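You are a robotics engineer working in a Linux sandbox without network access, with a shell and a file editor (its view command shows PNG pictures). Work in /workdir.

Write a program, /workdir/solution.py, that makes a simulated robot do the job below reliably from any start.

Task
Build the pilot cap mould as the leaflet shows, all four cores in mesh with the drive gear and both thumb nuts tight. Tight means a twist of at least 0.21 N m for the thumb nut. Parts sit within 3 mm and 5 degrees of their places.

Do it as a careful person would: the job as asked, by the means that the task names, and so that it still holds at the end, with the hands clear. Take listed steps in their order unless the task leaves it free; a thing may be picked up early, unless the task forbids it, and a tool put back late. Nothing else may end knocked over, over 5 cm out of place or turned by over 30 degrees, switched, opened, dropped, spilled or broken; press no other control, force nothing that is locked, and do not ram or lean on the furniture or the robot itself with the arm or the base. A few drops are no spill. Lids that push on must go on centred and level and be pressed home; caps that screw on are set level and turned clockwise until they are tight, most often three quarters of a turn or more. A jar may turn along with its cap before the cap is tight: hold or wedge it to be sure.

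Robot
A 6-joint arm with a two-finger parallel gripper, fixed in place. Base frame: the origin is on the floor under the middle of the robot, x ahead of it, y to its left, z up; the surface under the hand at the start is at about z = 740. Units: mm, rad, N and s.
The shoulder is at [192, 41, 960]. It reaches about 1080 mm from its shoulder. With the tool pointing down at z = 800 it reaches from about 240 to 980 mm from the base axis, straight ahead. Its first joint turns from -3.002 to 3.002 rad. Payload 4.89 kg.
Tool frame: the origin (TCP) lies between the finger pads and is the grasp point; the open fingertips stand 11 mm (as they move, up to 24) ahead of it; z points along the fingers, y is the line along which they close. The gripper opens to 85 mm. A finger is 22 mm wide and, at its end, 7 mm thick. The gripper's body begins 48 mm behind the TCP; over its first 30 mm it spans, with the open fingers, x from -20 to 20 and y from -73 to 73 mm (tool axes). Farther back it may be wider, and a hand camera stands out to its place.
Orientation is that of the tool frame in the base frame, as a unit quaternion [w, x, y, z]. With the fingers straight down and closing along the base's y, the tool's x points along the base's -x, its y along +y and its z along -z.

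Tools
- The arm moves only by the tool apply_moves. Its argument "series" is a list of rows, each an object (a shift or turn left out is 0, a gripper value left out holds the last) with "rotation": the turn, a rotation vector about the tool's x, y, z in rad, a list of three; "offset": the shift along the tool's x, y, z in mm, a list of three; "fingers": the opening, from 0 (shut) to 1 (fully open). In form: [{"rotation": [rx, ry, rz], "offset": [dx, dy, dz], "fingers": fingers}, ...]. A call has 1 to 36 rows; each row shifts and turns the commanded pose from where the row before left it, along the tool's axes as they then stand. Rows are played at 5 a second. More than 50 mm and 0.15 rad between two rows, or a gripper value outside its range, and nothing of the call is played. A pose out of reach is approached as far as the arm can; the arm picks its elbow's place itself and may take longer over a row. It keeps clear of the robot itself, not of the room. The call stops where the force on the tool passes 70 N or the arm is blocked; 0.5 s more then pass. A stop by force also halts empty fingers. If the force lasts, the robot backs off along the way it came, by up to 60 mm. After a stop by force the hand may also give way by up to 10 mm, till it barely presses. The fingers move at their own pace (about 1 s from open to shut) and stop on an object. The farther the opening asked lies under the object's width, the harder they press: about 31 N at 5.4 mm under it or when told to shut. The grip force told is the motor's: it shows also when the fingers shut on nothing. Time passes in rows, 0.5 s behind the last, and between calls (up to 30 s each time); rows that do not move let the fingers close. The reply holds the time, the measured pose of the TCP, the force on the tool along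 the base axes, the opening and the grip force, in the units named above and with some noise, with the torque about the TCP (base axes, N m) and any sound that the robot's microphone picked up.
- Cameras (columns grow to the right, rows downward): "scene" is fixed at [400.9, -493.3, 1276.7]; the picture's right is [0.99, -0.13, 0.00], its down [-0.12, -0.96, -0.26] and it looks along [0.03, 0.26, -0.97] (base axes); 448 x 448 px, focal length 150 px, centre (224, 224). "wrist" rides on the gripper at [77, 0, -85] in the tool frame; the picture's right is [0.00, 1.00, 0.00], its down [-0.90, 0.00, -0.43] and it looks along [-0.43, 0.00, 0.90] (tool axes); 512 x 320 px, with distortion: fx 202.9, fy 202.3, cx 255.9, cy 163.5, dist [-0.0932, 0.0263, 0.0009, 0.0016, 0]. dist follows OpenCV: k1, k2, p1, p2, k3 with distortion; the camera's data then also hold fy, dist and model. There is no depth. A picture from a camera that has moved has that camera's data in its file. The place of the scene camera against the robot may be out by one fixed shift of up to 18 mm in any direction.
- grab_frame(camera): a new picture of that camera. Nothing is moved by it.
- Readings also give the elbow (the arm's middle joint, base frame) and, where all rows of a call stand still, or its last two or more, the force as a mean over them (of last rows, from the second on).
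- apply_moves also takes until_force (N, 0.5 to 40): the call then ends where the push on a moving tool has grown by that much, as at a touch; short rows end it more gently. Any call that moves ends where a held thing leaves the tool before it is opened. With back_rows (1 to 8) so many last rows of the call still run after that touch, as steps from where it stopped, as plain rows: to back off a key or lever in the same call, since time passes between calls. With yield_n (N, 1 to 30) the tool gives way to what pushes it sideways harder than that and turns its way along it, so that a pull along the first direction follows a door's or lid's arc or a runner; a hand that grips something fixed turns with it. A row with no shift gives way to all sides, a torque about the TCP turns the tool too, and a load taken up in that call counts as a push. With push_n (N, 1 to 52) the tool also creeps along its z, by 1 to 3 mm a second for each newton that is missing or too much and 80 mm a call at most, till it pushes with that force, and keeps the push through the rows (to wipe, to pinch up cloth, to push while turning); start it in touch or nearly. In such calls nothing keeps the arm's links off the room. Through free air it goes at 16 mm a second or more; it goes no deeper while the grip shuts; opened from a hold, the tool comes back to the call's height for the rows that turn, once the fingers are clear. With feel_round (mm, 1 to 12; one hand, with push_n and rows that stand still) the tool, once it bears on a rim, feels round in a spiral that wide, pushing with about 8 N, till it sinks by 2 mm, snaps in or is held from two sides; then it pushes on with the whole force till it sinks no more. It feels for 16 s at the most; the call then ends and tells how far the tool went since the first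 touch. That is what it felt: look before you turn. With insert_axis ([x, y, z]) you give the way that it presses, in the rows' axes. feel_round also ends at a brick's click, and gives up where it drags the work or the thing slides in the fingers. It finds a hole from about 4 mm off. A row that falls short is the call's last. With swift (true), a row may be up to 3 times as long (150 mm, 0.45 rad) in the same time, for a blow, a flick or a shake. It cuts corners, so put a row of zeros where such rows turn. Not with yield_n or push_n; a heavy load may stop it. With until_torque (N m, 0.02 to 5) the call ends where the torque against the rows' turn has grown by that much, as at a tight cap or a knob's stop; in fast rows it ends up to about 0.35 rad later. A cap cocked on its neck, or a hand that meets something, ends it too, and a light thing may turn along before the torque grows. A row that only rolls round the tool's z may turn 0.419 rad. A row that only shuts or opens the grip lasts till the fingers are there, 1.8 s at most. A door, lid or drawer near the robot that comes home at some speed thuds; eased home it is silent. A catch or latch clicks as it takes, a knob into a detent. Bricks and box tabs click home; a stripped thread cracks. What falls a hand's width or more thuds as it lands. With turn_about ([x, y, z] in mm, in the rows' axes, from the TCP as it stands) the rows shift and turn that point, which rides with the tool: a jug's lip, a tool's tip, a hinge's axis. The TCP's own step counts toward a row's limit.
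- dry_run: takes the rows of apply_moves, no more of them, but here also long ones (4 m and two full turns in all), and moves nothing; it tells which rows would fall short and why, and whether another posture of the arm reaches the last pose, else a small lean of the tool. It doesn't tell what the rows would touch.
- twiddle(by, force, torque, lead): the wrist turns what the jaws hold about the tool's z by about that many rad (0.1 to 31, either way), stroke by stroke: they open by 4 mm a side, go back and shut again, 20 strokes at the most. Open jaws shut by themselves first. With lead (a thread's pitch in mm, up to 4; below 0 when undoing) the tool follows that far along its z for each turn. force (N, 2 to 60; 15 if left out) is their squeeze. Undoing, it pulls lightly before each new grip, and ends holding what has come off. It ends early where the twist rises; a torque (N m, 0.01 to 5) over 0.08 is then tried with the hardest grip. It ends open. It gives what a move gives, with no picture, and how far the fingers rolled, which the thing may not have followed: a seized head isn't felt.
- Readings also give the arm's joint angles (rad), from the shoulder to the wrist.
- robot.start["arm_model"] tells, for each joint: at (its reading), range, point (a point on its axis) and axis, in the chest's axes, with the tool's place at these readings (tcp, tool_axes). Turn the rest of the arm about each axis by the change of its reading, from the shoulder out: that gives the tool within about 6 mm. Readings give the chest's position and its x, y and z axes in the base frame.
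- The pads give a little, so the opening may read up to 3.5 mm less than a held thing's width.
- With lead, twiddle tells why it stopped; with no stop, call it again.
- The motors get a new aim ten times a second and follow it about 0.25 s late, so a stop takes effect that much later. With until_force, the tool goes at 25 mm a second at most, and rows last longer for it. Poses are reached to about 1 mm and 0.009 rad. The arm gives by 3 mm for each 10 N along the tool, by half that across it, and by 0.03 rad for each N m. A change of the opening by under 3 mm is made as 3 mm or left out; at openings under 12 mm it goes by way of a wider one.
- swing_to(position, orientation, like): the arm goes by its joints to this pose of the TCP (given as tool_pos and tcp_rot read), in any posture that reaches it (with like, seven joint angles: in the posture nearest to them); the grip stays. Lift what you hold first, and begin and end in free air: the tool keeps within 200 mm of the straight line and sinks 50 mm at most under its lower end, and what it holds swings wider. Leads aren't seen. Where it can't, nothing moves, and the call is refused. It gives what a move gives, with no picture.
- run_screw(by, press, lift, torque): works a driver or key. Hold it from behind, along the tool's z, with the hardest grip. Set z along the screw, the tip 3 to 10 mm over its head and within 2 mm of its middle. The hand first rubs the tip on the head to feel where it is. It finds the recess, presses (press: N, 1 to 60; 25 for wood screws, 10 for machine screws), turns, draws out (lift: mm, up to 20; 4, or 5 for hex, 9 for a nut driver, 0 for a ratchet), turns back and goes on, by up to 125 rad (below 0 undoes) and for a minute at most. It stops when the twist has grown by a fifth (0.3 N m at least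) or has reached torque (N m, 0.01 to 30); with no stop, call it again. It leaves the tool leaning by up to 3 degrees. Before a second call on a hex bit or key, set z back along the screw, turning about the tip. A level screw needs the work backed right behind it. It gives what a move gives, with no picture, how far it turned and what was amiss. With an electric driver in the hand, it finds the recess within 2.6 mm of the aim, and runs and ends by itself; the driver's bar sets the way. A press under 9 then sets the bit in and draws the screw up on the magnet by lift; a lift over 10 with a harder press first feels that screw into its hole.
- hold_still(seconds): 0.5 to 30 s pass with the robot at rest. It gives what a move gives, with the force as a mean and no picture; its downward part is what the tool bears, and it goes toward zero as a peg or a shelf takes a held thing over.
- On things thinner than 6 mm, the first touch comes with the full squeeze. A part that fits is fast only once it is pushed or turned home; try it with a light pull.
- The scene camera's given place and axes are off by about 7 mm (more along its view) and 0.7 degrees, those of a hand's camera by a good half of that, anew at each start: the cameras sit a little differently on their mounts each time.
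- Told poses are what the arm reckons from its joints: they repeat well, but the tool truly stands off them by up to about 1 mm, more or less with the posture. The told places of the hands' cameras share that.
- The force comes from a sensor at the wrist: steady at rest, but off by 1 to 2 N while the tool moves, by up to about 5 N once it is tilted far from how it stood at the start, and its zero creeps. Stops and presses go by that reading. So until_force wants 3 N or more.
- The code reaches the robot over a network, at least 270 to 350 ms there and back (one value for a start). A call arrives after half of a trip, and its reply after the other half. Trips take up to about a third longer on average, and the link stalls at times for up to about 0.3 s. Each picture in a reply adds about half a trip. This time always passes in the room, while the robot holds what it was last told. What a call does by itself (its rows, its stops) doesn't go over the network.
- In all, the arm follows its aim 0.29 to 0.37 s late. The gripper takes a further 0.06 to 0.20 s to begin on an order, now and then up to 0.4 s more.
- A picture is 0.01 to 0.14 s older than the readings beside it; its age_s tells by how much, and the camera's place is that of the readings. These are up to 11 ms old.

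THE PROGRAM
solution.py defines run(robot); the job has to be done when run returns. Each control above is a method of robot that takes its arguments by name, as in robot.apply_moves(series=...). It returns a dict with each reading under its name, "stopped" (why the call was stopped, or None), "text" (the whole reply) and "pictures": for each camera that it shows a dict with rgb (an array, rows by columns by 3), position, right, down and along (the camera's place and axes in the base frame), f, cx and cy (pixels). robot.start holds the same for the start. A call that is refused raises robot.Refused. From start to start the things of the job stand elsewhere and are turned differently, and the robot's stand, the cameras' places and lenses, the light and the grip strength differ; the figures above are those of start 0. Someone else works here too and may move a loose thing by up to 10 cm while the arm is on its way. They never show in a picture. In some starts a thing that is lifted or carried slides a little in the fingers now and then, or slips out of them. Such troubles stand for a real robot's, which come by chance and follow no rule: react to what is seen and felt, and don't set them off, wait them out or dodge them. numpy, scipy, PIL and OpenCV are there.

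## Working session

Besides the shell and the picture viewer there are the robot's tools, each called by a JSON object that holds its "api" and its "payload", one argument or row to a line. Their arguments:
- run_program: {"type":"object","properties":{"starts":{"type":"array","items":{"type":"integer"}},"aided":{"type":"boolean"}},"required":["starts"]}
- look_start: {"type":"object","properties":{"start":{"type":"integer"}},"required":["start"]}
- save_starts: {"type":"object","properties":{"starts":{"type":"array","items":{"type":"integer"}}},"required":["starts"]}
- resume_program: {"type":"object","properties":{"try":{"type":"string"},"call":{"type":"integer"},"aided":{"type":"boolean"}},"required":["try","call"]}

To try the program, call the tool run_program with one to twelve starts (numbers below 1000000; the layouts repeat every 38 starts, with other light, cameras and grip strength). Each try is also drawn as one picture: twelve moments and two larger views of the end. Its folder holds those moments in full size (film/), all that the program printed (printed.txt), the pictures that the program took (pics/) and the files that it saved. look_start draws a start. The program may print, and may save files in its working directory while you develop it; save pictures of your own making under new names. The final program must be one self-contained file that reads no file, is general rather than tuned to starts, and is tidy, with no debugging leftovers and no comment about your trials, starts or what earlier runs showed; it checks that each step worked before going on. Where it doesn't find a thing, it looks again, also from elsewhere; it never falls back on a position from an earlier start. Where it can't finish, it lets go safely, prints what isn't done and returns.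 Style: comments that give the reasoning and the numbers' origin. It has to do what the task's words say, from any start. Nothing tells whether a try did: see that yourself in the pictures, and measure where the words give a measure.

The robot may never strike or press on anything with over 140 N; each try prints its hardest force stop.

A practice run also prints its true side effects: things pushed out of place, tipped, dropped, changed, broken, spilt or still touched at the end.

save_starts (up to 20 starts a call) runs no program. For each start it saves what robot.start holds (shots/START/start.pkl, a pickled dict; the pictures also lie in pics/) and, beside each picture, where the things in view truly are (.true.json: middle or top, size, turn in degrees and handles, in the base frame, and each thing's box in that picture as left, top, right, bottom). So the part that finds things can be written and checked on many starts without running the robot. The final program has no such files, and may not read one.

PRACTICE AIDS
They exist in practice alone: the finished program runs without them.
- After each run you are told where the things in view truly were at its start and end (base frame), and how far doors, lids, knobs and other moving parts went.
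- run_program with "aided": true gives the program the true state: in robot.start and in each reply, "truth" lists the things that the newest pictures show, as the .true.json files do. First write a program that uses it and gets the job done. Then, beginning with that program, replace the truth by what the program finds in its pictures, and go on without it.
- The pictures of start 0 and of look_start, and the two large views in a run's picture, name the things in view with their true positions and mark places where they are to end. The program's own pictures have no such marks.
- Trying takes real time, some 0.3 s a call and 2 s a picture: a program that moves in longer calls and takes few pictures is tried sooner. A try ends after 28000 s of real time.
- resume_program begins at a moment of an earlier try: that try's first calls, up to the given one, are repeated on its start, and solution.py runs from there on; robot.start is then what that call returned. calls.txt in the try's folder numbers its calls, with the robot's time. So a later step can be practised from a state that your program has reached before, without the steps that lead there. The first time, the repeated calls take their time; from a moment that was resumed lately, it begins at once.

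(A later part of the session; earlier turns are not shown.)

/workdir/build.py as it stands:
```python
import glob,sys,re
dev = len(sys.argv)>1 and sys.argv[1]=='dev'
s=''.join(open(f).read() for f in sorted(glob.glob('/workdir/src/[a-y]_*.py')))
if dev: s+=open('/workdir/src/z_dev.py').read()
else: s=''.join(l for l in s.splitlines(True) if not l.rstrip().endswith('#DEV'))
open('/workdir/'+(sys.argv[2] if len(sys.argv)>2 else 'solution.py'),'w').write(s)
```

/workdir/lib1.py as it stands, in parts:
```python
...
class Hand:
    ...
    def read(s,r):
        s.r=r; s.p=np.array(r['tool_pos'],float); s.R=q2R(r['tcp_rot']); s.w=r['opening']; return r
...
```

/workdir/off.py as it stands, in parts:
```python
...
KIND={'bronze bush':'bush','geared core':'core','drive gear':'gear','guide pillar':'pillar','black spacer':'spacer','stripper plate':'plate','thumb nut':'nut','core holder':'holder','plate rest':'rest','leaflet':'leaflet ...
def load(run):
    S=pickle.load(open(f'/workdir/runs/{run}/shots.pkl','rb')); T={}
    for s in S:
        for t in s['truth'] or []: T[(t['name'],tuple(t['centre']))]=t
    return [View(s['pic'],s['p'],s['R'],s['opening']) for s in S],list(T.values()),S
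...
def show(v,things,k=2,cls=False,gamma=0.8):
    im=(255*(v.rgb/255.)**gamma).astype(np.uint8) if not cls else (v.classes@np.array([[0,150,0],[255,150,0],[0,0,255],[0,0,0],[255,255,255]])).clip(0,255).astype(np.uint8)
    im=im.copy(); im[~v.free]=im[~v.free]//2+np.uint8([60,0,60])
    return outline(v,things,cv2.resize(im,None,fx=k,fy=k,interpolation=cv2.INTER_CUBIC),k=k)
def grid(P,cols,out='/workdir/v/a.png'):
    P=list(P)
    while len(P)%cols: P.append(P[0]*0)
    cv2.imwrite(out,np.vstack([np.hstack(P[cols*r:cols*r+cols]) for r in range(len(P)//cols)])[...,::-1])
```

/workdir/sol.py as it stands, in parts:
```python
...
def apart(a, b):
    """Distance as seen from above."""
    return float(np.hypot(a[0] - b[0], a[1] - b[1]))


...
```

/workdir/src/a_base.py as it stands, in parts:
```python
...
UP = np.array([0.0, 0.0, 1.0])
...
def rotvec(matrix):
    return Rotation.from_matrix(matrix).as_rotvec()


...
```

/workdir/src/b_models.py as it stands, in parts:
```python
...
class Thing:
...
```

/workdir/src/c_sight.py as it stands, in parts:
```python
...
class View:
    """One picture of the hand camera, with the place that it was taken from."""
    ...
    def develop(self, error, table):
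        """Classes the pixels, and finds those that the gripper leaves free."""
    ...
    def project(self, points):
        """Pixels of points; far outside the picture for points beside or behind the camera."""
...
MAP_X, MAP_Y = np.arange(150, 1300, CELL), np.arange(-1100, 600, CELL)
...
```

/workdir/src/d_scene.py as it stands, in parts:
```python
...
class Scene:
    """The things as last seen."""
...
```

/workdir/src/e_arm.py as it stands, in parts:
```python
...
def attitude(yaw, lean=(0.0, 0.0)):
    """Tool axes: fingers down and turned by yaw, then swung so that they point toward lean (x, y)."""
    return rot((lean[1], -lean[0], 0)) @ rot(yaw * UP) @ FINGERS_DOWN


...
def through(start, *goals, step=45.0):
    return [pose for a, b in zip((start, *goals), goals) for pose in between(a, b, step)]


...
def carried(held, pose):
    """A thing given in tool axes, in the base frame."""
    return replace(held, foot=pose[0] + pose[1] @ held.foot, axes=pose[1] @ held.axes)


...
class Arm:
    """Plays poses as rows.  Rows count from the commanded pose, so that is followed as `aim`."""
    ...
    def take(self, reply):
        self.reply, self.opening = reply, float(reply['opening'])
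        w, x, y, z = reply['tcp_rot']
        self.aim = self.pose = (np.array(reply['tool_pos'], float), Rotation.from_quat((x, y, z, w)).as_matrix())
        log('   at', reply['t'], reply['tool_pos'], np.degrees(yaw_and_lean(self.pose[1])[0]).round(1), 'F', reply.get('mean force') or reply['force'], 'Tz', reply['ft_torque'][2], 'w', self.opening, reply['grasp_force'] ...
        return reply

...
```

```bash
cd /workdir; for s in 0 3; do echo == $s; awk '/^inspect pillar/{f=1} f' runs/011_start$s/log.txt | grep -v "^   pic\|^   route\|^plain\|^large\|^   at" | cut -c1-170 | head -48; done
```

```text
== 0
inspect pillar [621. -18. 796.]
   refit holder [656.4  40.5 754. ] tilt 0.0 by [-0.7  0.2  0. ] sup 0.97 area 52215 ERR none
   free pillar 3.1 [ 14.    1.1 -23.9] 0.24
   refit pillar [688.  -18.2 794.2] tilt 3.1 by [6.5 1.5 1.6] sup 0.86 area 806 ERR [ 2.   1.8 -1.8] t0
   free pillar 1.9 [ 1.8  1.5 -3.8] 0.076
   refit pillar [622.  -17.6 796. ] tilt 0.0 by [1.  0.2 0. ] sup 0.35 area 1585 ERR [0.  0.4 0. ] t0
explain [624. 112. 770.] core [553. 201. 794.] 1.75 19 -0.01 0 28.39
pick pillar cost 0 w 16 38 swing 0.0 ERR [0.  0.4 0. ] t0
   last look [-0.9  0.7  0. ] 0.49 397 ERR [-0.9  1.1  0. ] t0
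   lowered pillar 0.3 [ 0.1 -0.8]
seated pillar True support 0.74 407 ERR [-0.7  0.7  0. ] t0
inspect pillar [688. -18. 794.]
   refit holder [657.9  40.9 754. ] tilt 0.0 by [1.5 0.4 0. ] sup 0.96 area 59868 ERR none
   free pillar 8.4 [  4.4   2.1 -25. ] 0.479
   refit pillar [693.6 -17.4 793. ] tilt 8.4 by [ 5.6  0.8 -1.1] sup 0.71 area 1642 ERR [ 7.6  2.6 -3. ] t0
explain [690. 109. 770.] core [787.  53. 768.] 0.0 19 -0.18 14 0.0
explain [624. -17. 770.] pillar [697.  55. 776.] 1.57 19 -0.05 2 11.22
pick pillar cost 1 w 16 38 swing 0.0 ERR [ 7.6  2.6 -3. ] t0
   last look [0.1 0.6 0. ] 0.71 412 ERR [ 7.7  3.3 -3. ] t0
put down pillar [486. 220. 740.] 0.0
inspect pillar [487. 220. 790.]
   free pillar 46.7 [  8.4   4.9 -34.8] 1.326
   refit pillar [503.6 225.5 755.3] tilt 46.7 by [ 16.6   6.  -34.8] sup 0.66 area 2809 ERR [-19.4  -4.5   7.3] t90
explain [561. 241. 752.] spacer [543. 238. 740.] 0.0 17 -0.21 729 0.89
explain [552. 241. 770.] spacer [542. 237. 740.] 0.0 17 -0.22 700 0.93
pick pillar cost 6 w 16 38 swing 0.0 ERR [-19.4  -4.5   7.3] t90
   last look [6.6 2.7 0. ] 0.69 1113 ERR [-12.9  -1.8   7.3] t90
inspect pillar [504. 226. 755.]
   free pillar 67.5 [-18.5  -4.5  -3.6] -0.111
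   refit pillar [523.7 231.3 748. ] tilt 90.0 by [20.1  5.8 -7.3] sup 0.72 area 4312 ERR [0.7 1.3 0. ] t90
pick pillar cost 440 w 16 38 swing 86.0 ERR [0.7 1.3 0. ] t90
   last look [-0.1  0.2  0. ] 0.71 2441 ERR [0.6 1.5 0. ] t90
put down pillar [486. 220. 740.] 1.5707963267948966
inspect pillar [486. 220. 748.]
   free pillar 89.9 [-0.   0.  -0.2] 0.001
   refit pillar [486.9 222.6 748. ] tilt 90.0 by [1.  2.7 0. ] sup 0.65 area 4946 ERR [1.9 1.6 0. ] t90
pick pillar cost 439 w 16 38 swing 86.0 ERR [1.9 1.6 0. ] t90
   last look [-0.4  3.3  0. ] 0.7 1876 ERR [1.5 4.9 0. ] t90
put down pillar [462. 196. 740.] 1.5707963267948966
inspect pillar [462. 196. 748.]
   free pillar 91.7 [0.  0.2 1.4] 0.004
   refit pillar [459.3 190.5 748. ] tilt 90.0 by [-3.2 -5.5  0. ] sup 0.7 area 4940 ERR [0.3 0.5 0. ] t90
pick pillar cost 440 w 16 38 swing 86.0 ERR [0.3 0.5 0. ] t90
   last look [3.6 1.2 0. ] 0.71 1868 ERR [3.9 1.7 0. ] t90
inspect pillar [459. 190. 748.]
   free pillar 89.6 [0.  0.2 1.8] 0.005
   refit pillar [459.5 190.6 748. ] tilt 90.0 by [0.2 0.1 0. ] sup 0.7 area 4898 ERR [0.5 0.6 0. ] t90
pick pillar cost 441 w 16 38 swing 86.0 ERR [0.5 0.6 0. ] t90
== 3
inspect pillar [686. -93. 796.]
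   refit holder [655.6 -35.2 754. ] tilt 0.0 by [1.2 0.3 0. ] sup 0.94 area 29323 ERR [ 2.6 -0.2  0. ] t0
   free pillar 7.6 [ 10.6  -9.4 -22.3] -0.024
   refit pillar [619.  -85.3 818. ] tilt 0.0 by [-12.2   7.5  23.8] sup -0.06 area 27 ERR none
   free pillar 7.5 [ 7.6  1.7 -3.7] 0.147
   refit pillar [695.7 -90.8 792.4] tilt 7.5 by [ 9.2  2.4 -3.7] sup 0.77 area 1521 ERR [ 7.7  3.2 -3.6] t0
explain [678.  34. 770.] pillar [675.  29. 746.] 0.0 19 0.16 489 0.27
pick pillar cost 1 w 16 38 swing 0.0 ERR [ 7.7  3.2 -3.6] t0
   last look [-0.1  0.5  0. ] 0.67 414 ERR [ 7.6  3.7 -3.6] t0
put down pillar [ 342. -356.  740.] 0.0
inspect pillar [ 342. -355.  790.]
   free pillar 53.6 [  8.7  -9.3 -33.6] 1.436
   refit pillar [ 349.1 -376.9  756.5] tilt 53.6 by [  7.4 -21.8 -33.6] sup 0.61 area 3115 ERR [-2.9 15.1  8.5] t90
explain [ 366. -428.  752.] spacer [ 354. -397.  752.] 1.57 17 -0.33 760 0.57
explain [ 363. -419.  770.] spacer [ 354. -397.  752.] 1.57 17 -0.32 763 0.61
pick pillar cost 10 w 16 38 swing 0.0 ERR [-2.9 15.1  8.5] t90
   last look [  2.4 -11.2   0. ] 0.61 1205 ERR [-0.5  3.8  8.5] t90
inspect pillar [ 349. -377.  756.]
   free pillar 72.2 [-2.   8.6 -2.9] -0.051
   refit pillar [ 353.7 -392.5  748. ] tilt 90.0 by [  4.6 -15.5  -8.5] sup 0.67 area 4601 ERR [ 1.7 -0.5  0. ] t90
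pick pillar cost 438 w 16 38 swing 86.0 ERR [ 1.7 -0.5  0. ] t90
   last look [-0.   1.4  0. ] 0.65 2443 ERR [1.7 0.9 0. ] t90
put down pillar [ 342. -380.  740.] 1.5707963267948966
inspect pillar [ 342. -381.  748.]
   free pillar 89.9 [0.2 0.1 0.9] 0.001
   refit pillar [ 343.1 -385.2  748. ] tilt 90.0 by [ 1.3 -4.2  0. ] sup 0.71 area 4939 ERR [ 3.1 -1.2  0. ] t90
pick pillar cost 426 w 16 38 swing 74.0 ERR [ 3.1 -1.2  0. ] t90
   last look [ 4.2 -0.8  0. ] 0.73 1829 ERR [ 7.2 -1.9  0. ] t90
inspect pillar [ 343. -385.  748.]
   free pillar 88.2 [0.1 0.  1.5] 0.004
   refit pillar [ 343.4 -384.4  748. ] tilt 90.0 by [0.4 0.7 0. ] sup 0.71 area 5028 ERR [ 3.4 -0.4  0. ] t90
pick pillar cost 425 w 16 38 swing 74.0 ERR [ 3.4 -0.4  0. ] t90
   last look [ 3.7 -1.4  0. ] 0.69 1833 ERR [ 7.2 -1.8  0. ] t90
inspect pillar [ 343. -384.  748.]
   free pillar 87.8 [0.1 0.1 1.8] 0.008
   refit pillar [ 343.7 -384.5  748. ] tilt 90.0 by [ 0.3 -0.1  0. ] sup 0.71 area 5025 ERR [ 3.7 -0.5  0. ] t90
pick pillar cost 425 w 16 38 swing 74.0 ERR [ 3.7 -0.5  0. ] t90
   last look [ 4.1 -1.5  0. ] 0.67 1826 ERR [ 7.8 -2.1  0. ] t90
inspect pillar [ 344. -385.  748.]
   free pillar 90.8 [-0.3  0.3  1.2] 0.003
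   refit pillar [ 343.3 -385.2  748. ] tilt 90.0 by [-0.5 -0.7  0. ] sup 0.72 area 5067 ERR [ 3.3 -1.2  0. ] t90
pick pillar cost 426 w 16 38 swing 74.0 ERR [ 3.3 -1.2  0. ] t90
   last look [ 4.  -0.5  0. ] 0.73 1839 ERR [ 7.2 -1.7  0. ] t90
inspect pillar [ 343. -385.  748.]
   free pillar 91.1 [0.1 0.3 1.5] 0.004
   refit pillar [ 343.3 -385.   748. ] tilt 90.0 by [0.  0.2 0. ] sup 0.72 area 5069 ERR [ 3.3 -1.   0. ] t90
pick pillar cost 427 w 16 38 swing 74.0 ERR [ 3.3 -1.   0. ] t90
   last look [ 4. -1.  0.] 0.71 1833 ERR [ 7.3 -2.   0. ] t90
```

```bash
cd /workdir; for s in 0 1 3; do echo == $s; grep "held ERR\|lowered\|felt\|NOTE\|DROP" runs/011_start$s/log.txt | cut -c1-120 | sed 's/^ *//' | tr '\n' ';' | cut -c1-2200; echo; done; grep "free nut\|free bush\|free spacer\|free gear" runs/011_start*/log.txt | awk '{print $3, $4, $NF}' | sort | awk '{printf "%s %s %s; ", $1,$2,$3}' | cut -c1-2500
```

```text
== 0
pic 28 call 63 held ERR [ 0.6 -0.   0.3] t0;lowered bush 0.2 [ 0.9 -0.4];pic 33 call 81 held ERR [ 0.3 -1.3 -0.1] t0;lowered bush 17.9 [ 0.7 -1. ];NOTE ['the tool went since the first touch: [1.5, -5.3, -6.2]'];felt 11.5 [ 3.6 -6.4];lowered bush 11.5 [ 3.6 -6.4];NOTE ['the tool went since the first touch: [-2.2, 0.9, -0.9]'];felt 10.6 [ 2.2 -5.5];lowered bush 10.3 [ 2.5 -5.5];pic 34 call 90 held ERR [ 1.1 -1.9 -2.8] t10;pic 38 call 108 held ERR [0.1 0.  0.1] t0;lowered bush 0.1 [ 1.  -1.1];pic 43 call 126 held ERR [ 0.4 -1.2 -0.2] t0;lowered bush 0.1 [ 0.8 -0.8];pic 48 call 144 held ERR [-0.2 -1.2 -0.1] t0;lowered bush 17.2 [ 0.7 -1.6];NOTE ['the tool went since the first touch: [-0.3, -1.5, -17.5]'];felt -0.2 [ 0.1 -0.8];pic 53 call 163 held ERR [ 0.3  0.2 -0. ] t0;lowered gear -0.2 [ 0.  -0.2];pic 59 call 183 held ERR [ 0.9 -0.3  0.3] t0;lowered core 0.4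 [ 0.9 -0.3];pic 65 call 203 held ERR [ 0.8 -0.9 -0.4] t1;lowered core 12.6 [ 0.4 -0.3];lowered core 0.3 [ 0.7 -0.6];pic 71 call 226 held ERR [ 0.3 -1.  -0.1] t1;lowered core -0.1 [0.3 0.5];pic 77 call 246 held ERR [ 0.  -0.1 -0.2] t1;lowered core 0.0 [ 0.7 -0.4];pic 82 call 264 held ERR [-0.8  0.6  0.5] t0;lowered pillar 0.3 [ 0.1 -0.8];pic 88 call 284 held ERR [ 6.9  1.3 -4.3] t8;pic 96 call 312 held ERR [ 0.1 -0.8 -0.9] t90;pic 101 call 332 held ERR [3.3 0.4 0.4] t90;pic 110 call 362 held ERR [ 2.6 -0.1  0.1] t90;pic 123 call 402 held ERR [2.2 0.4 0.4] t90;

== 1
pic 28 call 63 held ERR [ 1.6 -0.  -0.9] t0;lowered bush 16.3 [1.1 0.2];NOTE ['the tool went since the first touch: [1.3, 0.0, -1.3]'];felt -1.1 [1.7 0.1];pic 33 call 82 held ERR [ 0.2 -0.4 -0.3] t1;lowered bush -0.2 [ 0.3 -1. ];pic 38 call 100 held ERR [ 1.1 -1.4 -0.1] t0;lowered bush 16.4 [ 0.1 -1.5];NOTE ['the tool went since the first touch: [-0.8, 1.5, -1.7]'];felt -1.7 [-0.7  0.3];pic 43 call 119 held ERR [-0.3 -2.   0.8] t1;lowered bush 18.7 [1.  1.7];NOTE ['the tool went since the first touch: [-2.0, -3.7, -19.7]'];felt -1.2 [-0.9 -2.8];pic 48 call 138 held ERR [ 0.8 -0.3 -0.4] t0;lowered gear 0.1 [ 0.3 -0.9];pic 54 call 158 held ERR [ 1.2 -1.1  0.1] t1;lowered core 0.1 [0.7 0.4];pic 60 call 178 held ERR [ 0.5 -0.2  0.4] t0;lowered core 12.2 [ 1.  -0.7];lowered core 0.2 [ 0.7 -0.5];pic 66 call 201 held ERR [ 1.1 -0.4  0.6] t1;lowered core 0.2 [ 0.4 -0.2];pic 72 call 221 held ERR [ 0.8 -0.7 -0. ] t0;lowered core 0.0 [ 0.4 -1. ];pic 77 call 239 held ERR [ 3.2 -0.  -4.8] t0;pic 81 call 257 held ERR [-0.1  0.9  0.5] t0;lowered pillar 0.3 [ 0.5 -0.1];pic 104 call 312 held ERR [-0.4  0.6 -0.3] t0;lowered pillar 0.1 [ 0.1 -0.4];pic 109 call 330 held ERR [-0.6  0.9  0.4] t0;lowered spacer -0.4 [-0.1 -0.2];pic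 114 call 348 held ERR [-0.3 -0.5  0.1] t0;lowered spacer -0.2 [-0.1 -0.1];pic 120 call 368 held ERR [-1.  -0.2  2.6] t1;pic 121 call 370 held ERR [-0.7 -1.1  0.6] t1;lowered plate 0.6 [-0.7 -0.9];pic 130 call 396 held ERR [ 1.5 -2.2  1. ] t19;pic 134 call 414 held ERR [ 1.3 -0.7  0.1] t1;pic 145 call 449 held ERR [ 1.3 -2.   1.7] t16;pic 149 call 467 held ERR [0.1 0.9 3.5] t5;pic 153 call 485 held ERR [-0.5  1.3  3.7] t6;pic 157 call 503 held ERR [ 0.9 -0.3  0.2] t0;

== 3
pic 28 call 63 held ERR [ 0.6  0.  -0.1] t0;lowered bush 0.2 [ 0.4 -0.7];pic 33 call 81 held ERR [ 1.8 -0.9 -0.3] t0;lowered bush 18.0 [-0.5 -0.3];NOTE ['the tool went since the first touch: [0.7, -0.3, -20.2]'];felt -2.1 [ 1.4 -2.5];pic 38 call 100 held ERR [ 0.8 -0.9  0.2] t0;lowered bush 16.4 [ 0.  -1.1];NOTE ['the tool went since the first touch: [-0.9, -0.6, -0.3]'];felt 0.0 [ 0.1 -1.6];pic 43 call 119 held ERR [ 0.3 -0.7  0. ] t1;lowered bush 16.9 [-0.5 -0.5];NOTE ['the tool went since the first touch: [0.7, -1.5, -4.2]'];felt -0.4 [-0.6 -1. ];pic 48 call 138 held ERR [1.2 0.5 1. ] t0;lowered gear 0.0 [ 0.4 -0.8];pic 54 call 158 held ERR [ 1.1  1.1 -0.8] t1;lowered core 11.5 [ 0.2 -0.1];lowered core -0.1 [-0.1  0.2];pic 60 call 181 held ERR [0.4 2.4 0.5] t1;lowered core 0.4 [-0.2 -0.1];pic 66 call 201 held ERR [ 1.2 -0.5 -0.1] t0;lowered core -0.2 [ 0.5 -0.4];pic 72 call 221 held ERR [1.3 0.9 1.3] t1;lowered core 0.2 [ 0.5 -0.3];pic 77 call 239 held ERR [ 3.  -6.6 -3.5] t7;pic 85 call 267 held ERR [0.2 0.6 0.7] t90;

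bush 0.7 0.006; bush 0.9 0.019; bush 1.3 0.026; bush 1.4 0.006; bush 1.4 0.014; bush 1.7 0.01; bush 2.0 0.01; bush 2.4 0.01; bush 2.5 0.023; bush 3.0 0.009; bush 3.0 0.018; bush 3.3 0.021; bush 3.5 0.022; bush 3.9 0.024; gear 0.1 0.0; gear 0.4 0.0; gear 0.7 0.0; gear 1.2 0.002; gear 1.5 0.002; nut 0.6 0.889; nut 13.9 0.032; nut 15.1 0.054; nut 16.3 0.057; nut 19.1 0.06; nut 3.7 0.037; nut 4.5 0.035; nut 4.9 0.018; nut 5.1 0.048; nut 6.1 0.025; nut 6.4 0.048; nut 6.5 0.048; nut 7.4 0.038; nut 8.4 0.019; nut 8.5 0.02; spacer 1.0 0.037; spacer 1.8 0.032; spacer 2.6 0.047; spacer 2.7 0.035; spacer 3.2 0.044; spacer 9.0 0.049; 
```

```bash
cd /workdir; cat off.py; cat mont.py; sed -n '/^inspect bush \[431/,/^seated/p' runs/011_start1/log.txt | cut -c1-170
```

```text
import subprocess,pickle,numpy as np,time,sys
subprocess.run('python3 /workdir/build.py dev sol.py',shell=True)
from sol import *
import sol
SURV=(1,2,9,13,14,17,19,21,23,29,31,37)
KIND={'bronze bush':'bush','geared core':'core','drive gear':'gear','guide pillar':'pillar','black spacer':'spacer','stripper plate':'plate','thumb nut':'nut','core holder':'holder','plate rest':'rest','leaflet':'leaflet'}
def load(run):
    S=pickle.load(open(f'/workdir/runs/{run}/shots.pkl','rb')); T={}
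    for s in S:
        for t in s['truth'] or []: T[(t['name'],tuple(t['centre']))]=t
    return [View(s['pic'],s['p'],s['R'],s['opening']) for s in S],list(T.values()),S
def prep(i):
    V,T,S=load(f'007_start{i}'); tab=table_colour(V)
    for v in V: v.develop(np.zeros(6),tab)
    G=[g for g in map(spot_mould,V) if g is not None]; m=min(G,key=lambda a:sum(apart(a.foot,b.foot) for b in G))
    err,m,n=calibrate(V,m)
    for v in V: v.develop(err,tab)
    return V,T,m,err,n,G
def outline(v,things,im,col=(255,0,0),k=1):
    for t in things:
        for s in SHAPES[t.kind]:
            lo,hi=s.bounds()
            if isinstance(s,Rod):
                a=np.linspace(0,2*np.pi,25); L=[np.c_[s.x+s.radius*np.cos(a),s.y+s.radius*np.sin(a),np.full(25,z)] for z in {s.low,s.high}]
            else:
                tl,th=(lo[0],hi[0]) if s.ridge is None else (s.ridge,s.ridge)
                B=np.array([[lo[0],lo[1],lo[2]],[hi[0],lo[1],lo[2]],[hi[0],hi[1],lo[2]],[lo[0],hi[1],lo[2]]]);U=np.array([[tl,lo[1],hi[2]],[th,lo[1],hi[2]],[th,hi[1],hi[2]],[tl,hi[1],hi[2]]])
                L=[np.linspace(a,b,12) for j in range(4) for a,b in((B[j],B[j-1]),(U[j],U[j-1]),(B[j],U[j]))]
            for P in L:
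                uv=v.project(t.point(P)); uv=uv[(np.abs(uv-(256,160))<(330,260)).all(1)]
                if len(uv)>1: cv2.polylines(im,[np.int32(((uv+.5)*k-.5)*16)],False,col,1,cv2.LINE_AA,4)
    return im
def show(v,things,k=2,cls=False,gamma=0.8):
    im=(255*(v.rgb/255.)**gamma).astype(np.uint8) if not cls else (v.classes@np.array([[0,150,0],[255,150,0],[0,0,255],[0,0,0],[255,255,255]])).clip(0,255).astype(np.uint8)
    im=im.copy(); im[~v.free]=im[~v.free]//2+np.uint8([60,0,60])
    return outline(v,things,cv2.resize(im,None,fx=k,fy=k,interpolation=cv2.INTER_CUBIC),k=k)
def grid(P,cols,out='/workdir/v/a.png'):
    P=list(P)
    while len(P)%cols: P.append(P[0]*0)
    cv2.imwrite(out,np.vstack([np.hstack(P[cols*r:cols*r+cols]) for r in range(len(P)//cols)])[...,::-1])
import sys,pickle,numpy as np,cv2
def mont(files,out,cols=2,scale=1.7,rot=True,crop=None,gamma=1.0):
    P=[]
    for f in files:
        im=pickle.load(open(f,'rb'))['pic']['rgb'] if f.endswith('pkl') else cv2.imread(f)[...,::-1]
        if rot: im=im[::-1,::-1]
        if crop: im=im[crop[1]:crop[3],crop[0]:crop[2]]
        P.append(im)
    while len(P)%cols: P.append(P[0]*0)
    im=np.vstack([np.hstack(P[cols*r:cols*r+cols]) for r in range(len(P)//cols)])
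    im=(255*(im/255.)**gamma).astype(np.uint8)
    cv2.imwrite(out,cv2.resize(im[...,::-1],None,fx=scale,fy=scale,interpolation=cv2.INTER_CUBIC))
def smont(run,tags,out='v/a.png',cols=3,scale=2.0,crop=None,gamma=0.75):
    S=pickle.load(open(f'runs/{run}/shots.pkl','rb')); P=[]
    for t in tags:
        for s in ([S[t]] if isinstance(t,int) else [s for s in S if s['tag']==t]):
            im=s['pic']['rgb']
            if crop: im=im[crop[1]:crop[3],crop[0]:crop[2]]
            im=cv2.resize((255*(im/255.)**gamma).astype(np.uint8),None,fx=scale,fy=scale,interpolation=cv2.INTER_CUBIC)
            cv2.putText(im,str(t)+(' '+s['tag'] if isinstance(t,int) else ''),(4,14),0,0.5,(255,0,0),1); P.append(im)
    while len(P)%cols: P.append(P[0]*0)
    cv2.imwrite(out,np.vstack([np.hstack(P[cols*r:cols*r+cols]) for r in range(len(P)//cols)])[...,::-1])
inspect bush [431. 121. 754.]
   route 8
   at 254.9 [465.6, 52.5, 876.6] -62.0 F [0.9, 0.2, 0.5] Tz 0.01 w 84.9 0.1 
   pic 40 call 108 
   route 13
   at 259.4 [439.7, 43.1, 880.9] 18.3 F [-0.2, 0.4, 0.6] Tz 0.04 w 84.9 0.1 
   pic 41 call 110 
   free core 3.6 [-0.4  0.   2. ] 0.022
   refit core [516.  68. 780.] tilt 0.0 by [0.7 0.2 0. ] sup 0.64 area 1694 ERR [ 2. -0.  0.] t0
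   free core 3.4 [-0.2  0.1  1.1] 0.015
   refit core [503.2   3.2 780. ] tilt 0.0 by [ 0.5 -1.   0. ] sup 0.62 area 1657 ERR [2.2 0.2 0. ] t0
   free bush 0.9 [-0.2 -0.3  2.2] 0.019
   refit bush [431.5 122.  754. ] tilt 0.0 by [1.  0.9 0. ] sup 0.86 area 1831 ERR [1.5 1.  0. ] t0
pick bush cost 0 w 30 52 swing 0.0 ERR [1.5 1.  0. ] t0
   route 3
   at 262.1 [431.9, 122.7, 912.7] 19.8 F [-0.1, -0.1, 0.0] Tz 0.02 w 52.0 0.1 
   at 266.6 [431.3, 122.1, 830.0] 19.8 F [0.5, -0.1, 0.7] Tz 0.04 w 52.0 0.1 
   pic 42 call 113 
   last look [0.5 0.1 0. ] 0.85 1152 ERR [2. 1. 0.] t0
   at 270.6 [431.7, 122.0, 784.5] 20.3 F [0.3, -0.2, 0.3] Tz 0.03 w 52.0 0.1 
   at 272.8 [431.7, 122.0, 784.6] 20.3 F [0.01, 0.11, 0.42] Tz 0.03 w 29.9 21.6 
   at 275.0 [430.9, 122.3, 830.2] 19.8 F [0.0, -0.2, -0.7] Tz 0.01 w 29.9 20.6 
   at 277.0 [431.4, 122.1, 912.5] 19.8 F [-0.1, 0.3, -1.2] Tz 0.01 w 29.9 21.2 
   route 14
   at 281.2 [586.8, -279.9, 911.4] -89.4 F [0.2, 0.5, -0.6] Tz 0.02 w 29.9 21.6 
   pic 43 call 119 held ERR [-0.3 -2.   0.8] t1
   at 284.1 [586.5, -277.8, 826.2] -89.9 F [0.4, -0.1, 0.0] Tz 0.04 w 29.9 20.2 
   at 286.9 [586.7, -277.9, 812.3] -89.9 F [0.3, -0.1, -0.8] Tz 0.03 w 29.9 20.9 stopped in row 9: the force on the tool changed by as much as was asked; the commanded po
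   lowered bush 18.7 [1.  1.7]
   NOTE ['the tool went since the first touch: [-2.0, -3.7, -19.7]']
   at 295.9 [584.9, -282.0, 792.4] -89.2 F [-1.02, -0.03, 6.18] Tz 0.03 w 29.9 20.7 stopped in row 5: it sank and bears again, or is held from two sides; the commanded po
   felt -1.2 [-0.9 -2.8]
   at 297.9 [584.9, -282.0, 792.4] -89.2 F [0.25, -0.03, 0.69] Tz 0.03 w 40.5 0.1 
   at 300.2 [584.6, -281.6, 890.3] -89.2 F [0.2, 0.4, -0.5] Tz 0.02 w 40.5 0.1 
   pic 44 call 125 
seated bush True support 0.54 674 ERR [0.8 0.6 0. ] t0
```

```bash
cd /workdir; ls runs/011_start1 | head -20; sed -n 115,124p runs/011_start1/calls.txt | cut -c1-300; grep -h -o "stopped in row [0-9]*: .*" runs/011_start1/log.txt | sed 's/row [0-9]*/row N/' | sort | uniq -c
```

```text
calls.txt
film
film.png
log.txt
meta.pkl
pics
printed.txt
solution.py
115 272.8 s apply_moves
116 275.0 s apply_moves
117 277.0 s apply_moves
118 281.2 s apply_moves
119 281.6 s grab_frame
120 284.1 s apply_moves
121 286.9 s apply_moves
122 295.9 s apply_moves
123 297.9 s apply_moves
124 300.2 s apply_moves
      2 stopped in row N: it sank and bears again, or is held from two sides; the commanded pose is now the measured one
     21 stopped in row N: the force on the tool changed by as much as was asked; the commanded pose now lies on the row's line, as far along as the tool got
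```

```bash
cd /workdir; cat src/a_base.py src/b_models.py src/c_sight.py src/d_scene.py src/e_arm.py | grep -v '#DEV' > solution.py; cat >> solution.py <<'EOF'

def run(robot):
    arm = Arm(robot); C = arm.aim; f = open('log.txt', 'w')
    np.set_printoptions(suppress=True, linewidth=200)
    def go(goal, tag, step=45, still=1):
        nonlocal C
        poses = through(C, goal, step=step); poses += poses[-1:] * still
        rows, last = [], C
        for pose in poses:
            rows.append({'offset': ((pose[0] - last[0]) @ last[1]).tolist(), 'rotation': rotvec(last[1].T @ pose[1]).tolist()}); last = pose
        r = arm.take(robot.apply_moves(series=rows)); C = last
        print(tag, C[0].round(2), 'err', (arm.pose[0] - C[0]).round(2), (1000 * rotvec(arm.pose[1] @ C[1].T)).round(1), r['t'], file=f, flush=True)
        return arm.pose[0] - C[0]
    rng = np.random.default_rng(0)
    for k in range(7):
        p = np.array([rng.uniform(500, 780), rng.uniform(-420, -100), 960]); R = attitude(rng.uniform(-2, 0.5))
        go((p, R), 'far')
        e = go((p - 70 * UP, R), 'down', 20)
        want = p - 70 * UP
        for j in range(3):
            e = go((C[0] - (arm.pose[0] - want), R), '  fix')
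            print('        miss', (arm.pose[0] - want).round(2), file=f)
        go((C[0] - 15 * UP, R), '  sink', 2.5)
        print('        miss', (arm.pose[0] - want + 15 * UP).round(2), file=f)
        go((p, R), 'up')
    for d in (0.2, 0.2, 0.2, 0.2, 0.2, 0.2, 0.2, 0.2, -0.2, -0.2, -0.2, -0.2, -0.2, -0.2, -0.2, -0.2, -0.2, -0.2):
        go((C[0] + (0, d, 0), C[1]), 'y')
EOF
```

```text
(no output)
```

{"api": "run_program", "payload": {
  "starts": [0],
  "aided": true
}}

```text
start 0: the program ran to its end; ended at 122 s after 67 calls; force stops 0; side effects: none; picture: runs/012_start0/film.png
truly, at the start (base frame, mm): bronze bush middle [689.0, 202.0, 754.0], turned -39.0 degrees; geared core middle [809.0, -7.0, 780.0], turned 149.0 degrees; bronze bush middle [476.0, -216.0, 754.0], turned -159.0 degrees; geared core middle [765.0, 223.0, 780.0], turned -12.0 degrees; bronze bush middle [504.0, -65.0, 754.0], turned -49.0 degrees; geared core middle [730.0, -184.0, 780.0], turned -95.0 degrees; bronze bush middle [842.0, 109.0, 754.0], turned -44.0 degrees; geared core middle [504.0, 89.0, 780.0], turned -109.0 degrees; drive gear middle [498.0, -576.0, 753.0], turned 107.0 degrees; guide pillar middle [622.0, -18.0, 796.0], turned -92.0 degrees; black spacer middle [505.0, -336.0, 759.0], turned -159.0 degrees; guide pillar middle [686.0, -20.0, 796.0], turned -92.0 degrees; black spacer middle [733.0, -447.0, 759.0], turned 152.0 degrees; stripper plate middle [733.0, -659.0, 775.0], turned -171.0 degrees; thumb nut middle [486.0, -390.0, 748.0], turned 104.0 degrees; thumb nut middle [507.0, -286.0, 748.0], turned 67.0 degrees
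truly, at the end (base frame, mm): bronze bush middle [689.0, 202.0, 754.0], turned -39.0 degrees; bronze bush middle [476.0, -216.0, 754.0], turned -159.0 degrees; geared core middle [765.0, 223.0, 780.0], turned -12.0 degrees; bronze bush middle [504.0, -65.0, 754.0], turned -49.0 degrees; geared core middle [730.0, -184.0, 780.0], turned -95.0 degrees; geared core middle [504.0, 89.0, 780.0], turned -109.0 degrees; drive gear middle [498.0, -576.0, 753.0], turned 107.0 degrees; guide pillar middle [622.0, -18.0, 796.0], turned -92.0 degrees; black spacer middle [505.0, -336.0, 759.0], turned -159.0 degrees; guide pillar middle [686.0, -20.0, 796.0], turned -92.0 degrees; black spacer middle [733.0, -447.0, 759.0], turned 152.0 degrees; stripper plate middle [733.0, -659.0, 775.0], turned -171.0 degrees; thumb nut middle [486.0, -390.0, 748.0], turned 104.0 degrees; thumb nut middle [507.0, -286.0, 748.0], turned 67.0 degrees; leaflet middle [917.0, -289.0, 873.0], turned -76.0 degrees; core holder middle [657.0, 41.0, 754.0], turned -92.0 degrees
```

```bash
cd /workdir; cat runs/012_start0/log.txt | grep -v "fix" | cut -c1-90
```

```text
far [ 678.35 -333.67  960.  ] err [0.05 0.37 0.2 ] [-1.6 -1.2 -1.4] 3.8
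down [ 678.35 -333.67  890.  ] err [0.15 0.17 0.6 ] [-1.6 -1.2 -1.4] 5.8
        miss [ 0.15  0.27 -0.2 ]
        miss [ 0.15  0.27 -0.2 ]
        miss [-0.75 -0.63 -0.2 ]
  sink [ 677.9  -334.37  874.8 ] err [-0.4   0.17  0.7 ] [-1.6 -1.2 -1.4] 12.5
        miss [-0.85 -0.53  0.5 ]
up [ 678.35 -333.67  960.  ] err [-0.05  0.27  0.3 ] [-1.6 -1.2 -1.4] 14.2
far [ 504.63 -159.75  960.  ] err [-0.13  0.35  0.3 ] [-1.7 -2.3 -0.9] 18.6
down [ 504.63 -159.75  890.  ] err [0.07 0.05 0.6 ] [ 0.3 -2.  -2.9] 20.6
        miss [-0.03  0.25 -0.4 ]
        miss [-0.03  0.25 -0.4 ]
        miss [0.07 0.25 0.4 ]
  sink [ 504.61 -160.31  875.2 ] err [0.19 0.71 0.3 ] [-1.7 -2.3 -0.9] 27.3
        miss [0.17 0.15 0.5 ]
up [ 504.63 -159.75  960.  ] err [0.07 0.05 0.1 ] [-1.7 -2.3 -2.9] 29.0
far [ 669.86 -186.56  960.  ] err [0.04 0.36 0.4 ] [-2.5  5.1 -0. ] 31.6
down [ 669.86 -186.56  890.  ] err [ 0.54 -0.04  0.5 ] [-1.3  2.5 -0. ] 33.6
        miss [-0.46  0.16 -0.4 ]
        miss [-0.56  0.06  0.  ]
        miss [ 0.44 -0.04 -0.1 ]
  sink [ 670.33 -186.74  874.9 ] err [0.27 0.04 0.6 ] [-1.3  2.5 -0. ] 40.3
        miss [ 0.74 -0.14  0.5 ]
up [ 669.86 -186.56  960.  ] err [-0.16  0.06  1.  ] [-3.2  3.2 -0. ] 41.9
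far [ 761.82 -158.93  960.  ] err [ 0.08 -0.17  0.1 ] [-2.2  3.4 -5.2] 45.1
down [ 761.82 -158.93  890.  ] err [-0.12 -0.37  0.3 ] [-2.2  3.4 -3.5] 47.1
        miss [0.38 0.43 0.3 ]
        miss [0.38 0.33 0.2 ]
        miss [-0.72 -0.17 -0.6 ]
  sink [ 761.18 -159.31  874.2 ] err [0.02 0.21 0.2 ] [-2.2  3.4 -3.5] 53.9
        miss [-0.62 -0.17 -0.6 ]
up [ 761.82 -158.93  960.  ] err [ 0.08 -0.17 -0.1 ] [-2.2  3.4 -3.5] 55.6
far [ 740.07 -409.25  960.  ] err [-0.57  0.15 -0.3 ] [ 4.3  3.6 -4.4] 59.4
down [ 740.07 -409.25  890.  ] err [-0.37  0.05  0.3 ] [ 4.3  3.6 -6.4] 61.4
        miss [-0.37  0.05  0.4 ]
        miss [ 0.73 -0.15 -0.7 ]
        miss [-0.27 -0.05  0.5 ]
  sink [ 740.09 -409.21  875.  ] err [-0.09 -0.29  0.3 ] [ 4.3  3.6 -6.4] 68.1
        miss [-0.07 -0.25  0.3 ]
up [ 740.07 -409.25  960.  ] err [-0.27  0.05  0.7 ] [ 2.  -0.2 -6.4] 69.7
far [ 549.18 -143.78  960.  ] err [0.32 0.48 0.7 ] [-1.3 -3.8 -0.9] 72.5
down [ 549.18 -143.78  890.  ] err [ 0.62 -0.02  0.3 ] [-1.3 -3.8  0.9] 74.5
        miss [-0.38  0.48  0.3 ]
        miss [ 0.12  0.48 -0.4 ]
        miss [ 0.02 -0.72 -0.3 ]
  sink [ 548.83 -144.73  874.8 ] err [ 0.07  0.53 -0.1 ] [ 1.3 -2.5  0.9] 81.2
        miss [-0.28 -0.42 -0.3 ]
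up [ 549.18 -143.78  960.  ] err [ 0.02 -0.02  0.3 ] [-1.3 -3.8  0.9] 82.8
far [ 583.92 -284.74  960.  ] err [0.68 0.54 0.4 ] [ 3.3  2.3 -4.2] 86.0
down [ 583.92 -284.74  890.  ] err [-0.22  0.44  0.5 ] [ 3.3  2.3 -2.6] 88.0
        miss [ 0.58 -0.56 -0.3 ]
        miss [-0.32 -0.06 -0.3 ]
        miss [0.58 0.84 0.6 ]
  sink [ 583.88 -284.56  875.1 ] err [0.82 0.36 0.4 ] [ 3.3  2.3 -2.6] 94.6
        miss [0.78 0.54 0.5 ]
up [ 583.92 -284.74  960.  ] err [0.78 0.54 0.8 ] [ 0.   0.  -2.6] 96.3
y [ 583.92 -284.54  960.  ] err [0.78 0.34 0.6 ] [ 0.   0.  -2.6] 97.8
y [ 583.92 -284.34  960.  ] err [0.78 0.14 0.6 ] [ 0.   0.  -2.6] 99.2
y [ 583.92 -284.14  960.  ] err [ 0.78 -0.06  0.6 ] [ 0.   0.  -2.6] 100.6
y [ 583.92 -283.94  960.  ] err [ 0.78 -0.26  0.6 ] [ 0.   0.  -2.6] 102.0
y [ 583.92 -283.74  960.  ] err [0.78 0.34 0.6 ] [ 0.   0.  -2.6] 103.5
y [ 583.92 -283.54  960.  ] err [0.78 0.14 0.6 ] [ 0.   0.  -2.6] 104.9
y [ 583.92 -283.34  960.  ] err [ 0.78 -0.06  0.6 ] [ 0.   0.  -2.6] 106.3
y [ 583.92 -283.14  960.  ] err [-0.02  0.04  0.7 ] [ 0.   0.  -2.6] 107.7
y [ 583.92 -283.34  960.  ] err [0.08 0.24 0.7 ] [ 0.   0.  -2.6] 109.1
y [ 583.92 -283.54  960.  ] err [0.08 0.44 0.7 ] [ 0.   0.  -2.6] 110.5
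y [ 583.92 -283.74  960.  ] err [0.08 0.64 0.7 ] [ 0.   0.  -2.6] 111.9
y [ 583.92 -283.94  960.  ] err [0.08 0.84 0.7 ] [ 0.   0.  -2.6] 113.3
y [ 583.92 -284.14  960.  ] err [ 0.98 -0.06  0.7 ] [ 0.   0.  -2.6] 114.8
y [ 583.92 -284.34  960.  ] err [0.88 0.14 0.8 ] [ 0.   0.  -2.6] 116.1
y [ 583.92 -284.54  960.  ] err [0.88 0.34 0.7 ] [ 0.   0.  -2.6] 117.5
y [ 583.92 -284.74  960.  ] err [0.88 0.54 0.7 ] [ 0.   0.  -2.6] 118.9
y [ 583.92 -284.94  960.  ] err [0.88 0.74 0.7 ] [ 0.   0.  -2.6] 120.3
y [ 583.92 -285.14  960.  ] err [ 0.58 -0.06  0.6 ] [ 0.   0.  -2.6] 121.8
```

```bash
cd /workdir; ls runs/011_start1/pics | head -4; cat runs/011_start1/pics/$(ls runs/011_start1/pics | grep wrist.json | sed -n 5p) | tr -d '\n ' | cut -c1-700; echo
cat >> off.py <<'EOF'
import json,glob,os
class Run:
    def __init__(s,name):
        s.name=name; d=pickle.load(open(f'/workdir/runs/{name}/meta.pkl','rb')); s.meta=d['meta']
        s.table=np.unpackbits(d['table'])[:len(MAP_X)*len(MAP_Y)].reshape(len(MAP_X),len(MAP_Y))>0
        s.error,s.green=s.meta[-1]['error'],s.meta[-1]['green']
    def view(s,i):
        m=s.meta[i]; f=f'/workdir/runs/{s.name}/pics/{m["call"]:03d}_wrist'
        p=json.load(open(f+'.json')); p['rgb']=cv2.imread(f+'.png')[...,::-1].copy()
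        return View(p,m['tcp'],m['axes'],m['opening']).develop(s.error,s.green)
    def things(s,i): return [Thing(*t) for t in s.meta[i]['things']]
    def held(s,i):
        m=s.meta[i]; return None if m['held'] is None else carried(Thing(*m['held']),(m['tcp'],m['axes']))
    def truth(s,i,kind=None): return [t for t in s.meta[i]['truth'] or [] if kind in (None,KIND.get(t['name']))]
    def scene(s,i):
        T=s.things(i); sc=Scene(T[0]); sc.things=T; sc.table=s.table; return sc
def crop(v,things,centre,half=45,k=5,cls=False,gamma=0.8):
    im=show(v,things,k,cls,gamma); im=cv2.copyMakeBorder(im,*[half*k]*4,cv2.BORDER_CONSTANT)
    u,w=np.int32(np.clip(v.project(np.array(centre,float)),0,(511,319))*k); return im[w:w+2*half*k,u:u+2*half*k].copy()
EOF
cat > t5.py <<'EOF'
from off import *
r=Run('011_start1'); P=[]
for i,kind in ((40,'bush'),(41,'bush'),(42,'bush'),(43,None),(127,'nut'),(128,'nut'),(129,'nut'),(134,None),(74,'pillar'),(75,'pillar'),(76,'pillar'),(81,None)):
    v=r.view(i); t=r.held(i) if kind is None else min([t for t in r.things(i) if t.kind==kind and not t.fixed],key=lambda t:apart(t.foot,v.tcp))
    P.append(crop(v,[t],t.middle+(20 if t.kind=='pillar' else 0)*UP,40,4))
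grid(P,4)
EOF
python3 t5.py
```

```text
000_scene.json
000_scene.png
000_wrist.json
000_wrist.png
{"position":[359.6,52.6,1084.6],"right":[-0.1681,0.9857,-0.0005],"down":[0.891,0.1521,0.4278],"along":[0.4218,0.0715,-0.9038],"f":202.9,"cx":255.9,"cy":163.5,"fy":202.3,"dist":[-0.0932,0.0263,0.0009,0.0016,0],"model":"radial","age_s":0.03}
Traceback (most recent call last):
  File "/workdir/t5.py", line 4, in <module>
    v=r.view(i); t=r.held(i) if kind is None else min([t for t in r.things(i) if t.kind==kind and not t.fixed],key=lambda t:apart(t.foot,v.tcp))
  File "/workdir/off.py", line 49, in view
    p=json.load(open(f+'.json')); p['rgb']=cv2.imread(f+'.png')[...,::-1].copy()
                ~~~~^^^^^^^^^^^
FileNotFoundError: [Errno 2] No such file or directory: '/workdir/runs/011_start1/pics/108_wrist.json'
```

View /workdir/v/a.png

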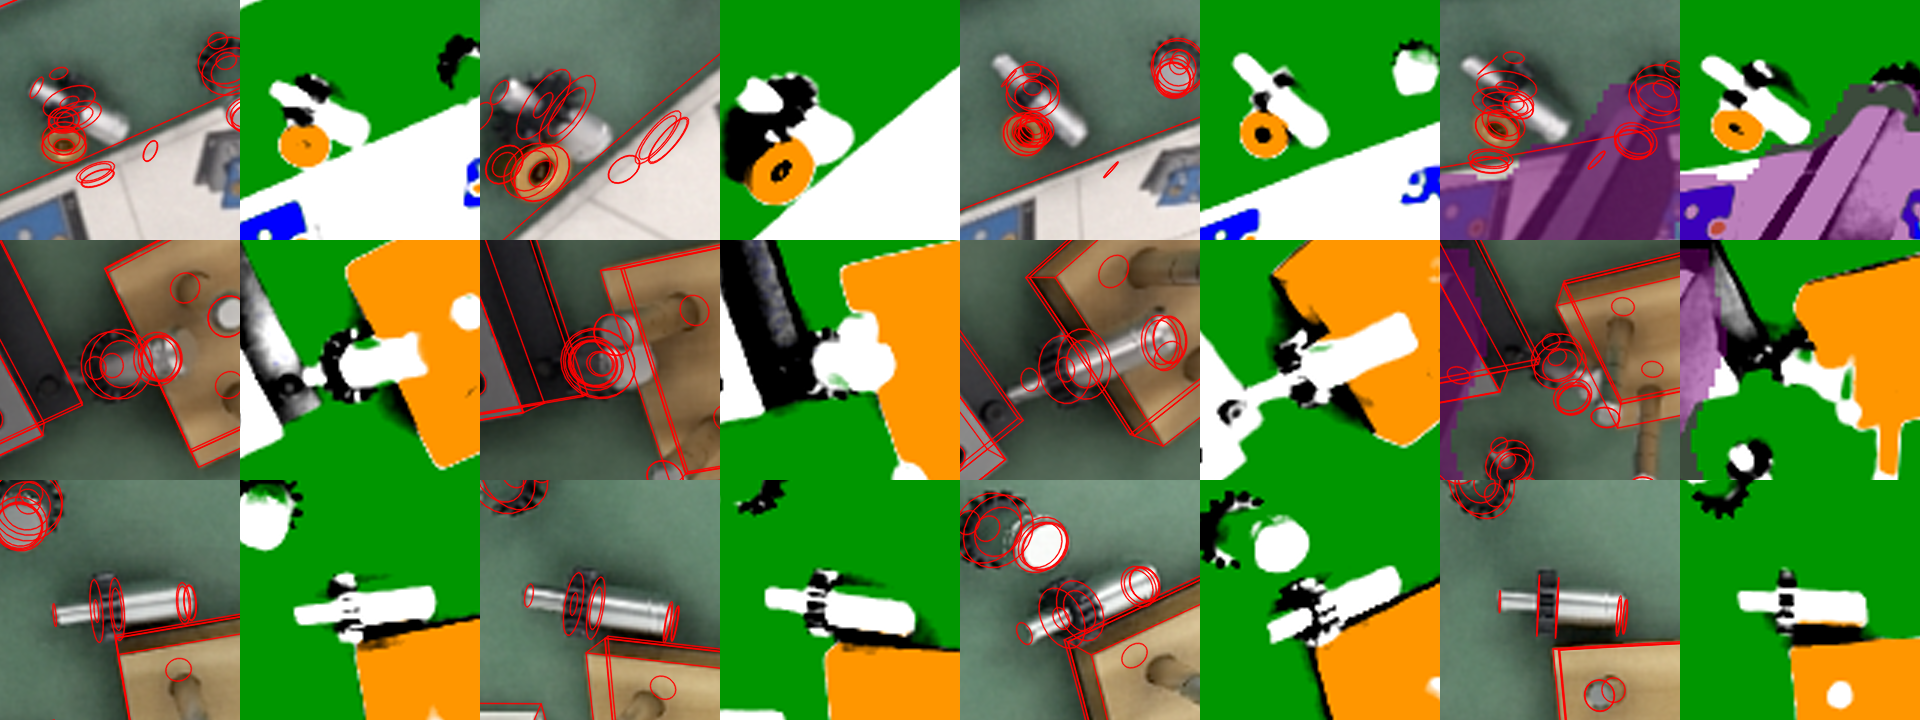

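```bash
cd /workdir; ls runs/011_start1/pics | grep wrist.json | tr '\n' ' ' | cut -c1-500; ls runs/011_start1/pics | grep -c wrist.json; python3 -c "
import pickle; m=pickle.load(open('runs/011_start1/meta.pkl','rb'))['meta']; print(len(m),[x['call'] for x in m][:30])"; du -sh runs; df -h . | tail -1
```

```text
000_wrist.json 002_wrist.json 005_wrist.json 007_wrist.json 010_wrist.json 012_wrist.json 015_wrist.json 017_wrist.json 020_wrist.json 022_wrist.json 025_wrist.json 027_wrist.json 030_wrist.json 032_wrist.json 035_wrist.json 037_wrist.json 040_wrist.json 042_wrist.json 045_wrist.json 048_wrist.json 050_wrist.json 053_wrist.json 055_wrist.json 058_wrist.json 061_wrist.json 063_wrist.json 066_wrist.json 069_wrist.json 073_wrist.json 080_wrist.json 088_wrist.json 090_wrist.json 093_wrist.json 097_w
160
159 [2, 4, 6, 8, 10, 12, 14, 16, 18, 20, 22, 24, 26, 28, 30, 32, 34, 36, 38, 40, 42, 44, 46, 48, 50, 52, 54, 57, 63, 69]
413M	runs
/dev/vda        252G  2.2G   79G   3% /
```

```bash
cd /workdir; python3 - <<'EOF'
s=open('off.py').read()
s=s.replace("""f=f'/workdir/runs/{s.name}/pics/{m["call"]:03d}_wrist'""","""f=sorted(glob.glob(f'/workdir/runs/{s.name}/pics/*_wrist.json'),key=lambda n:int(os.path.basename(n).split('_')[0]))[i+1][:-5]""")
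open('off.py','w').write(s)
EOF
python3 t5.py
```

```text
(no output)
```

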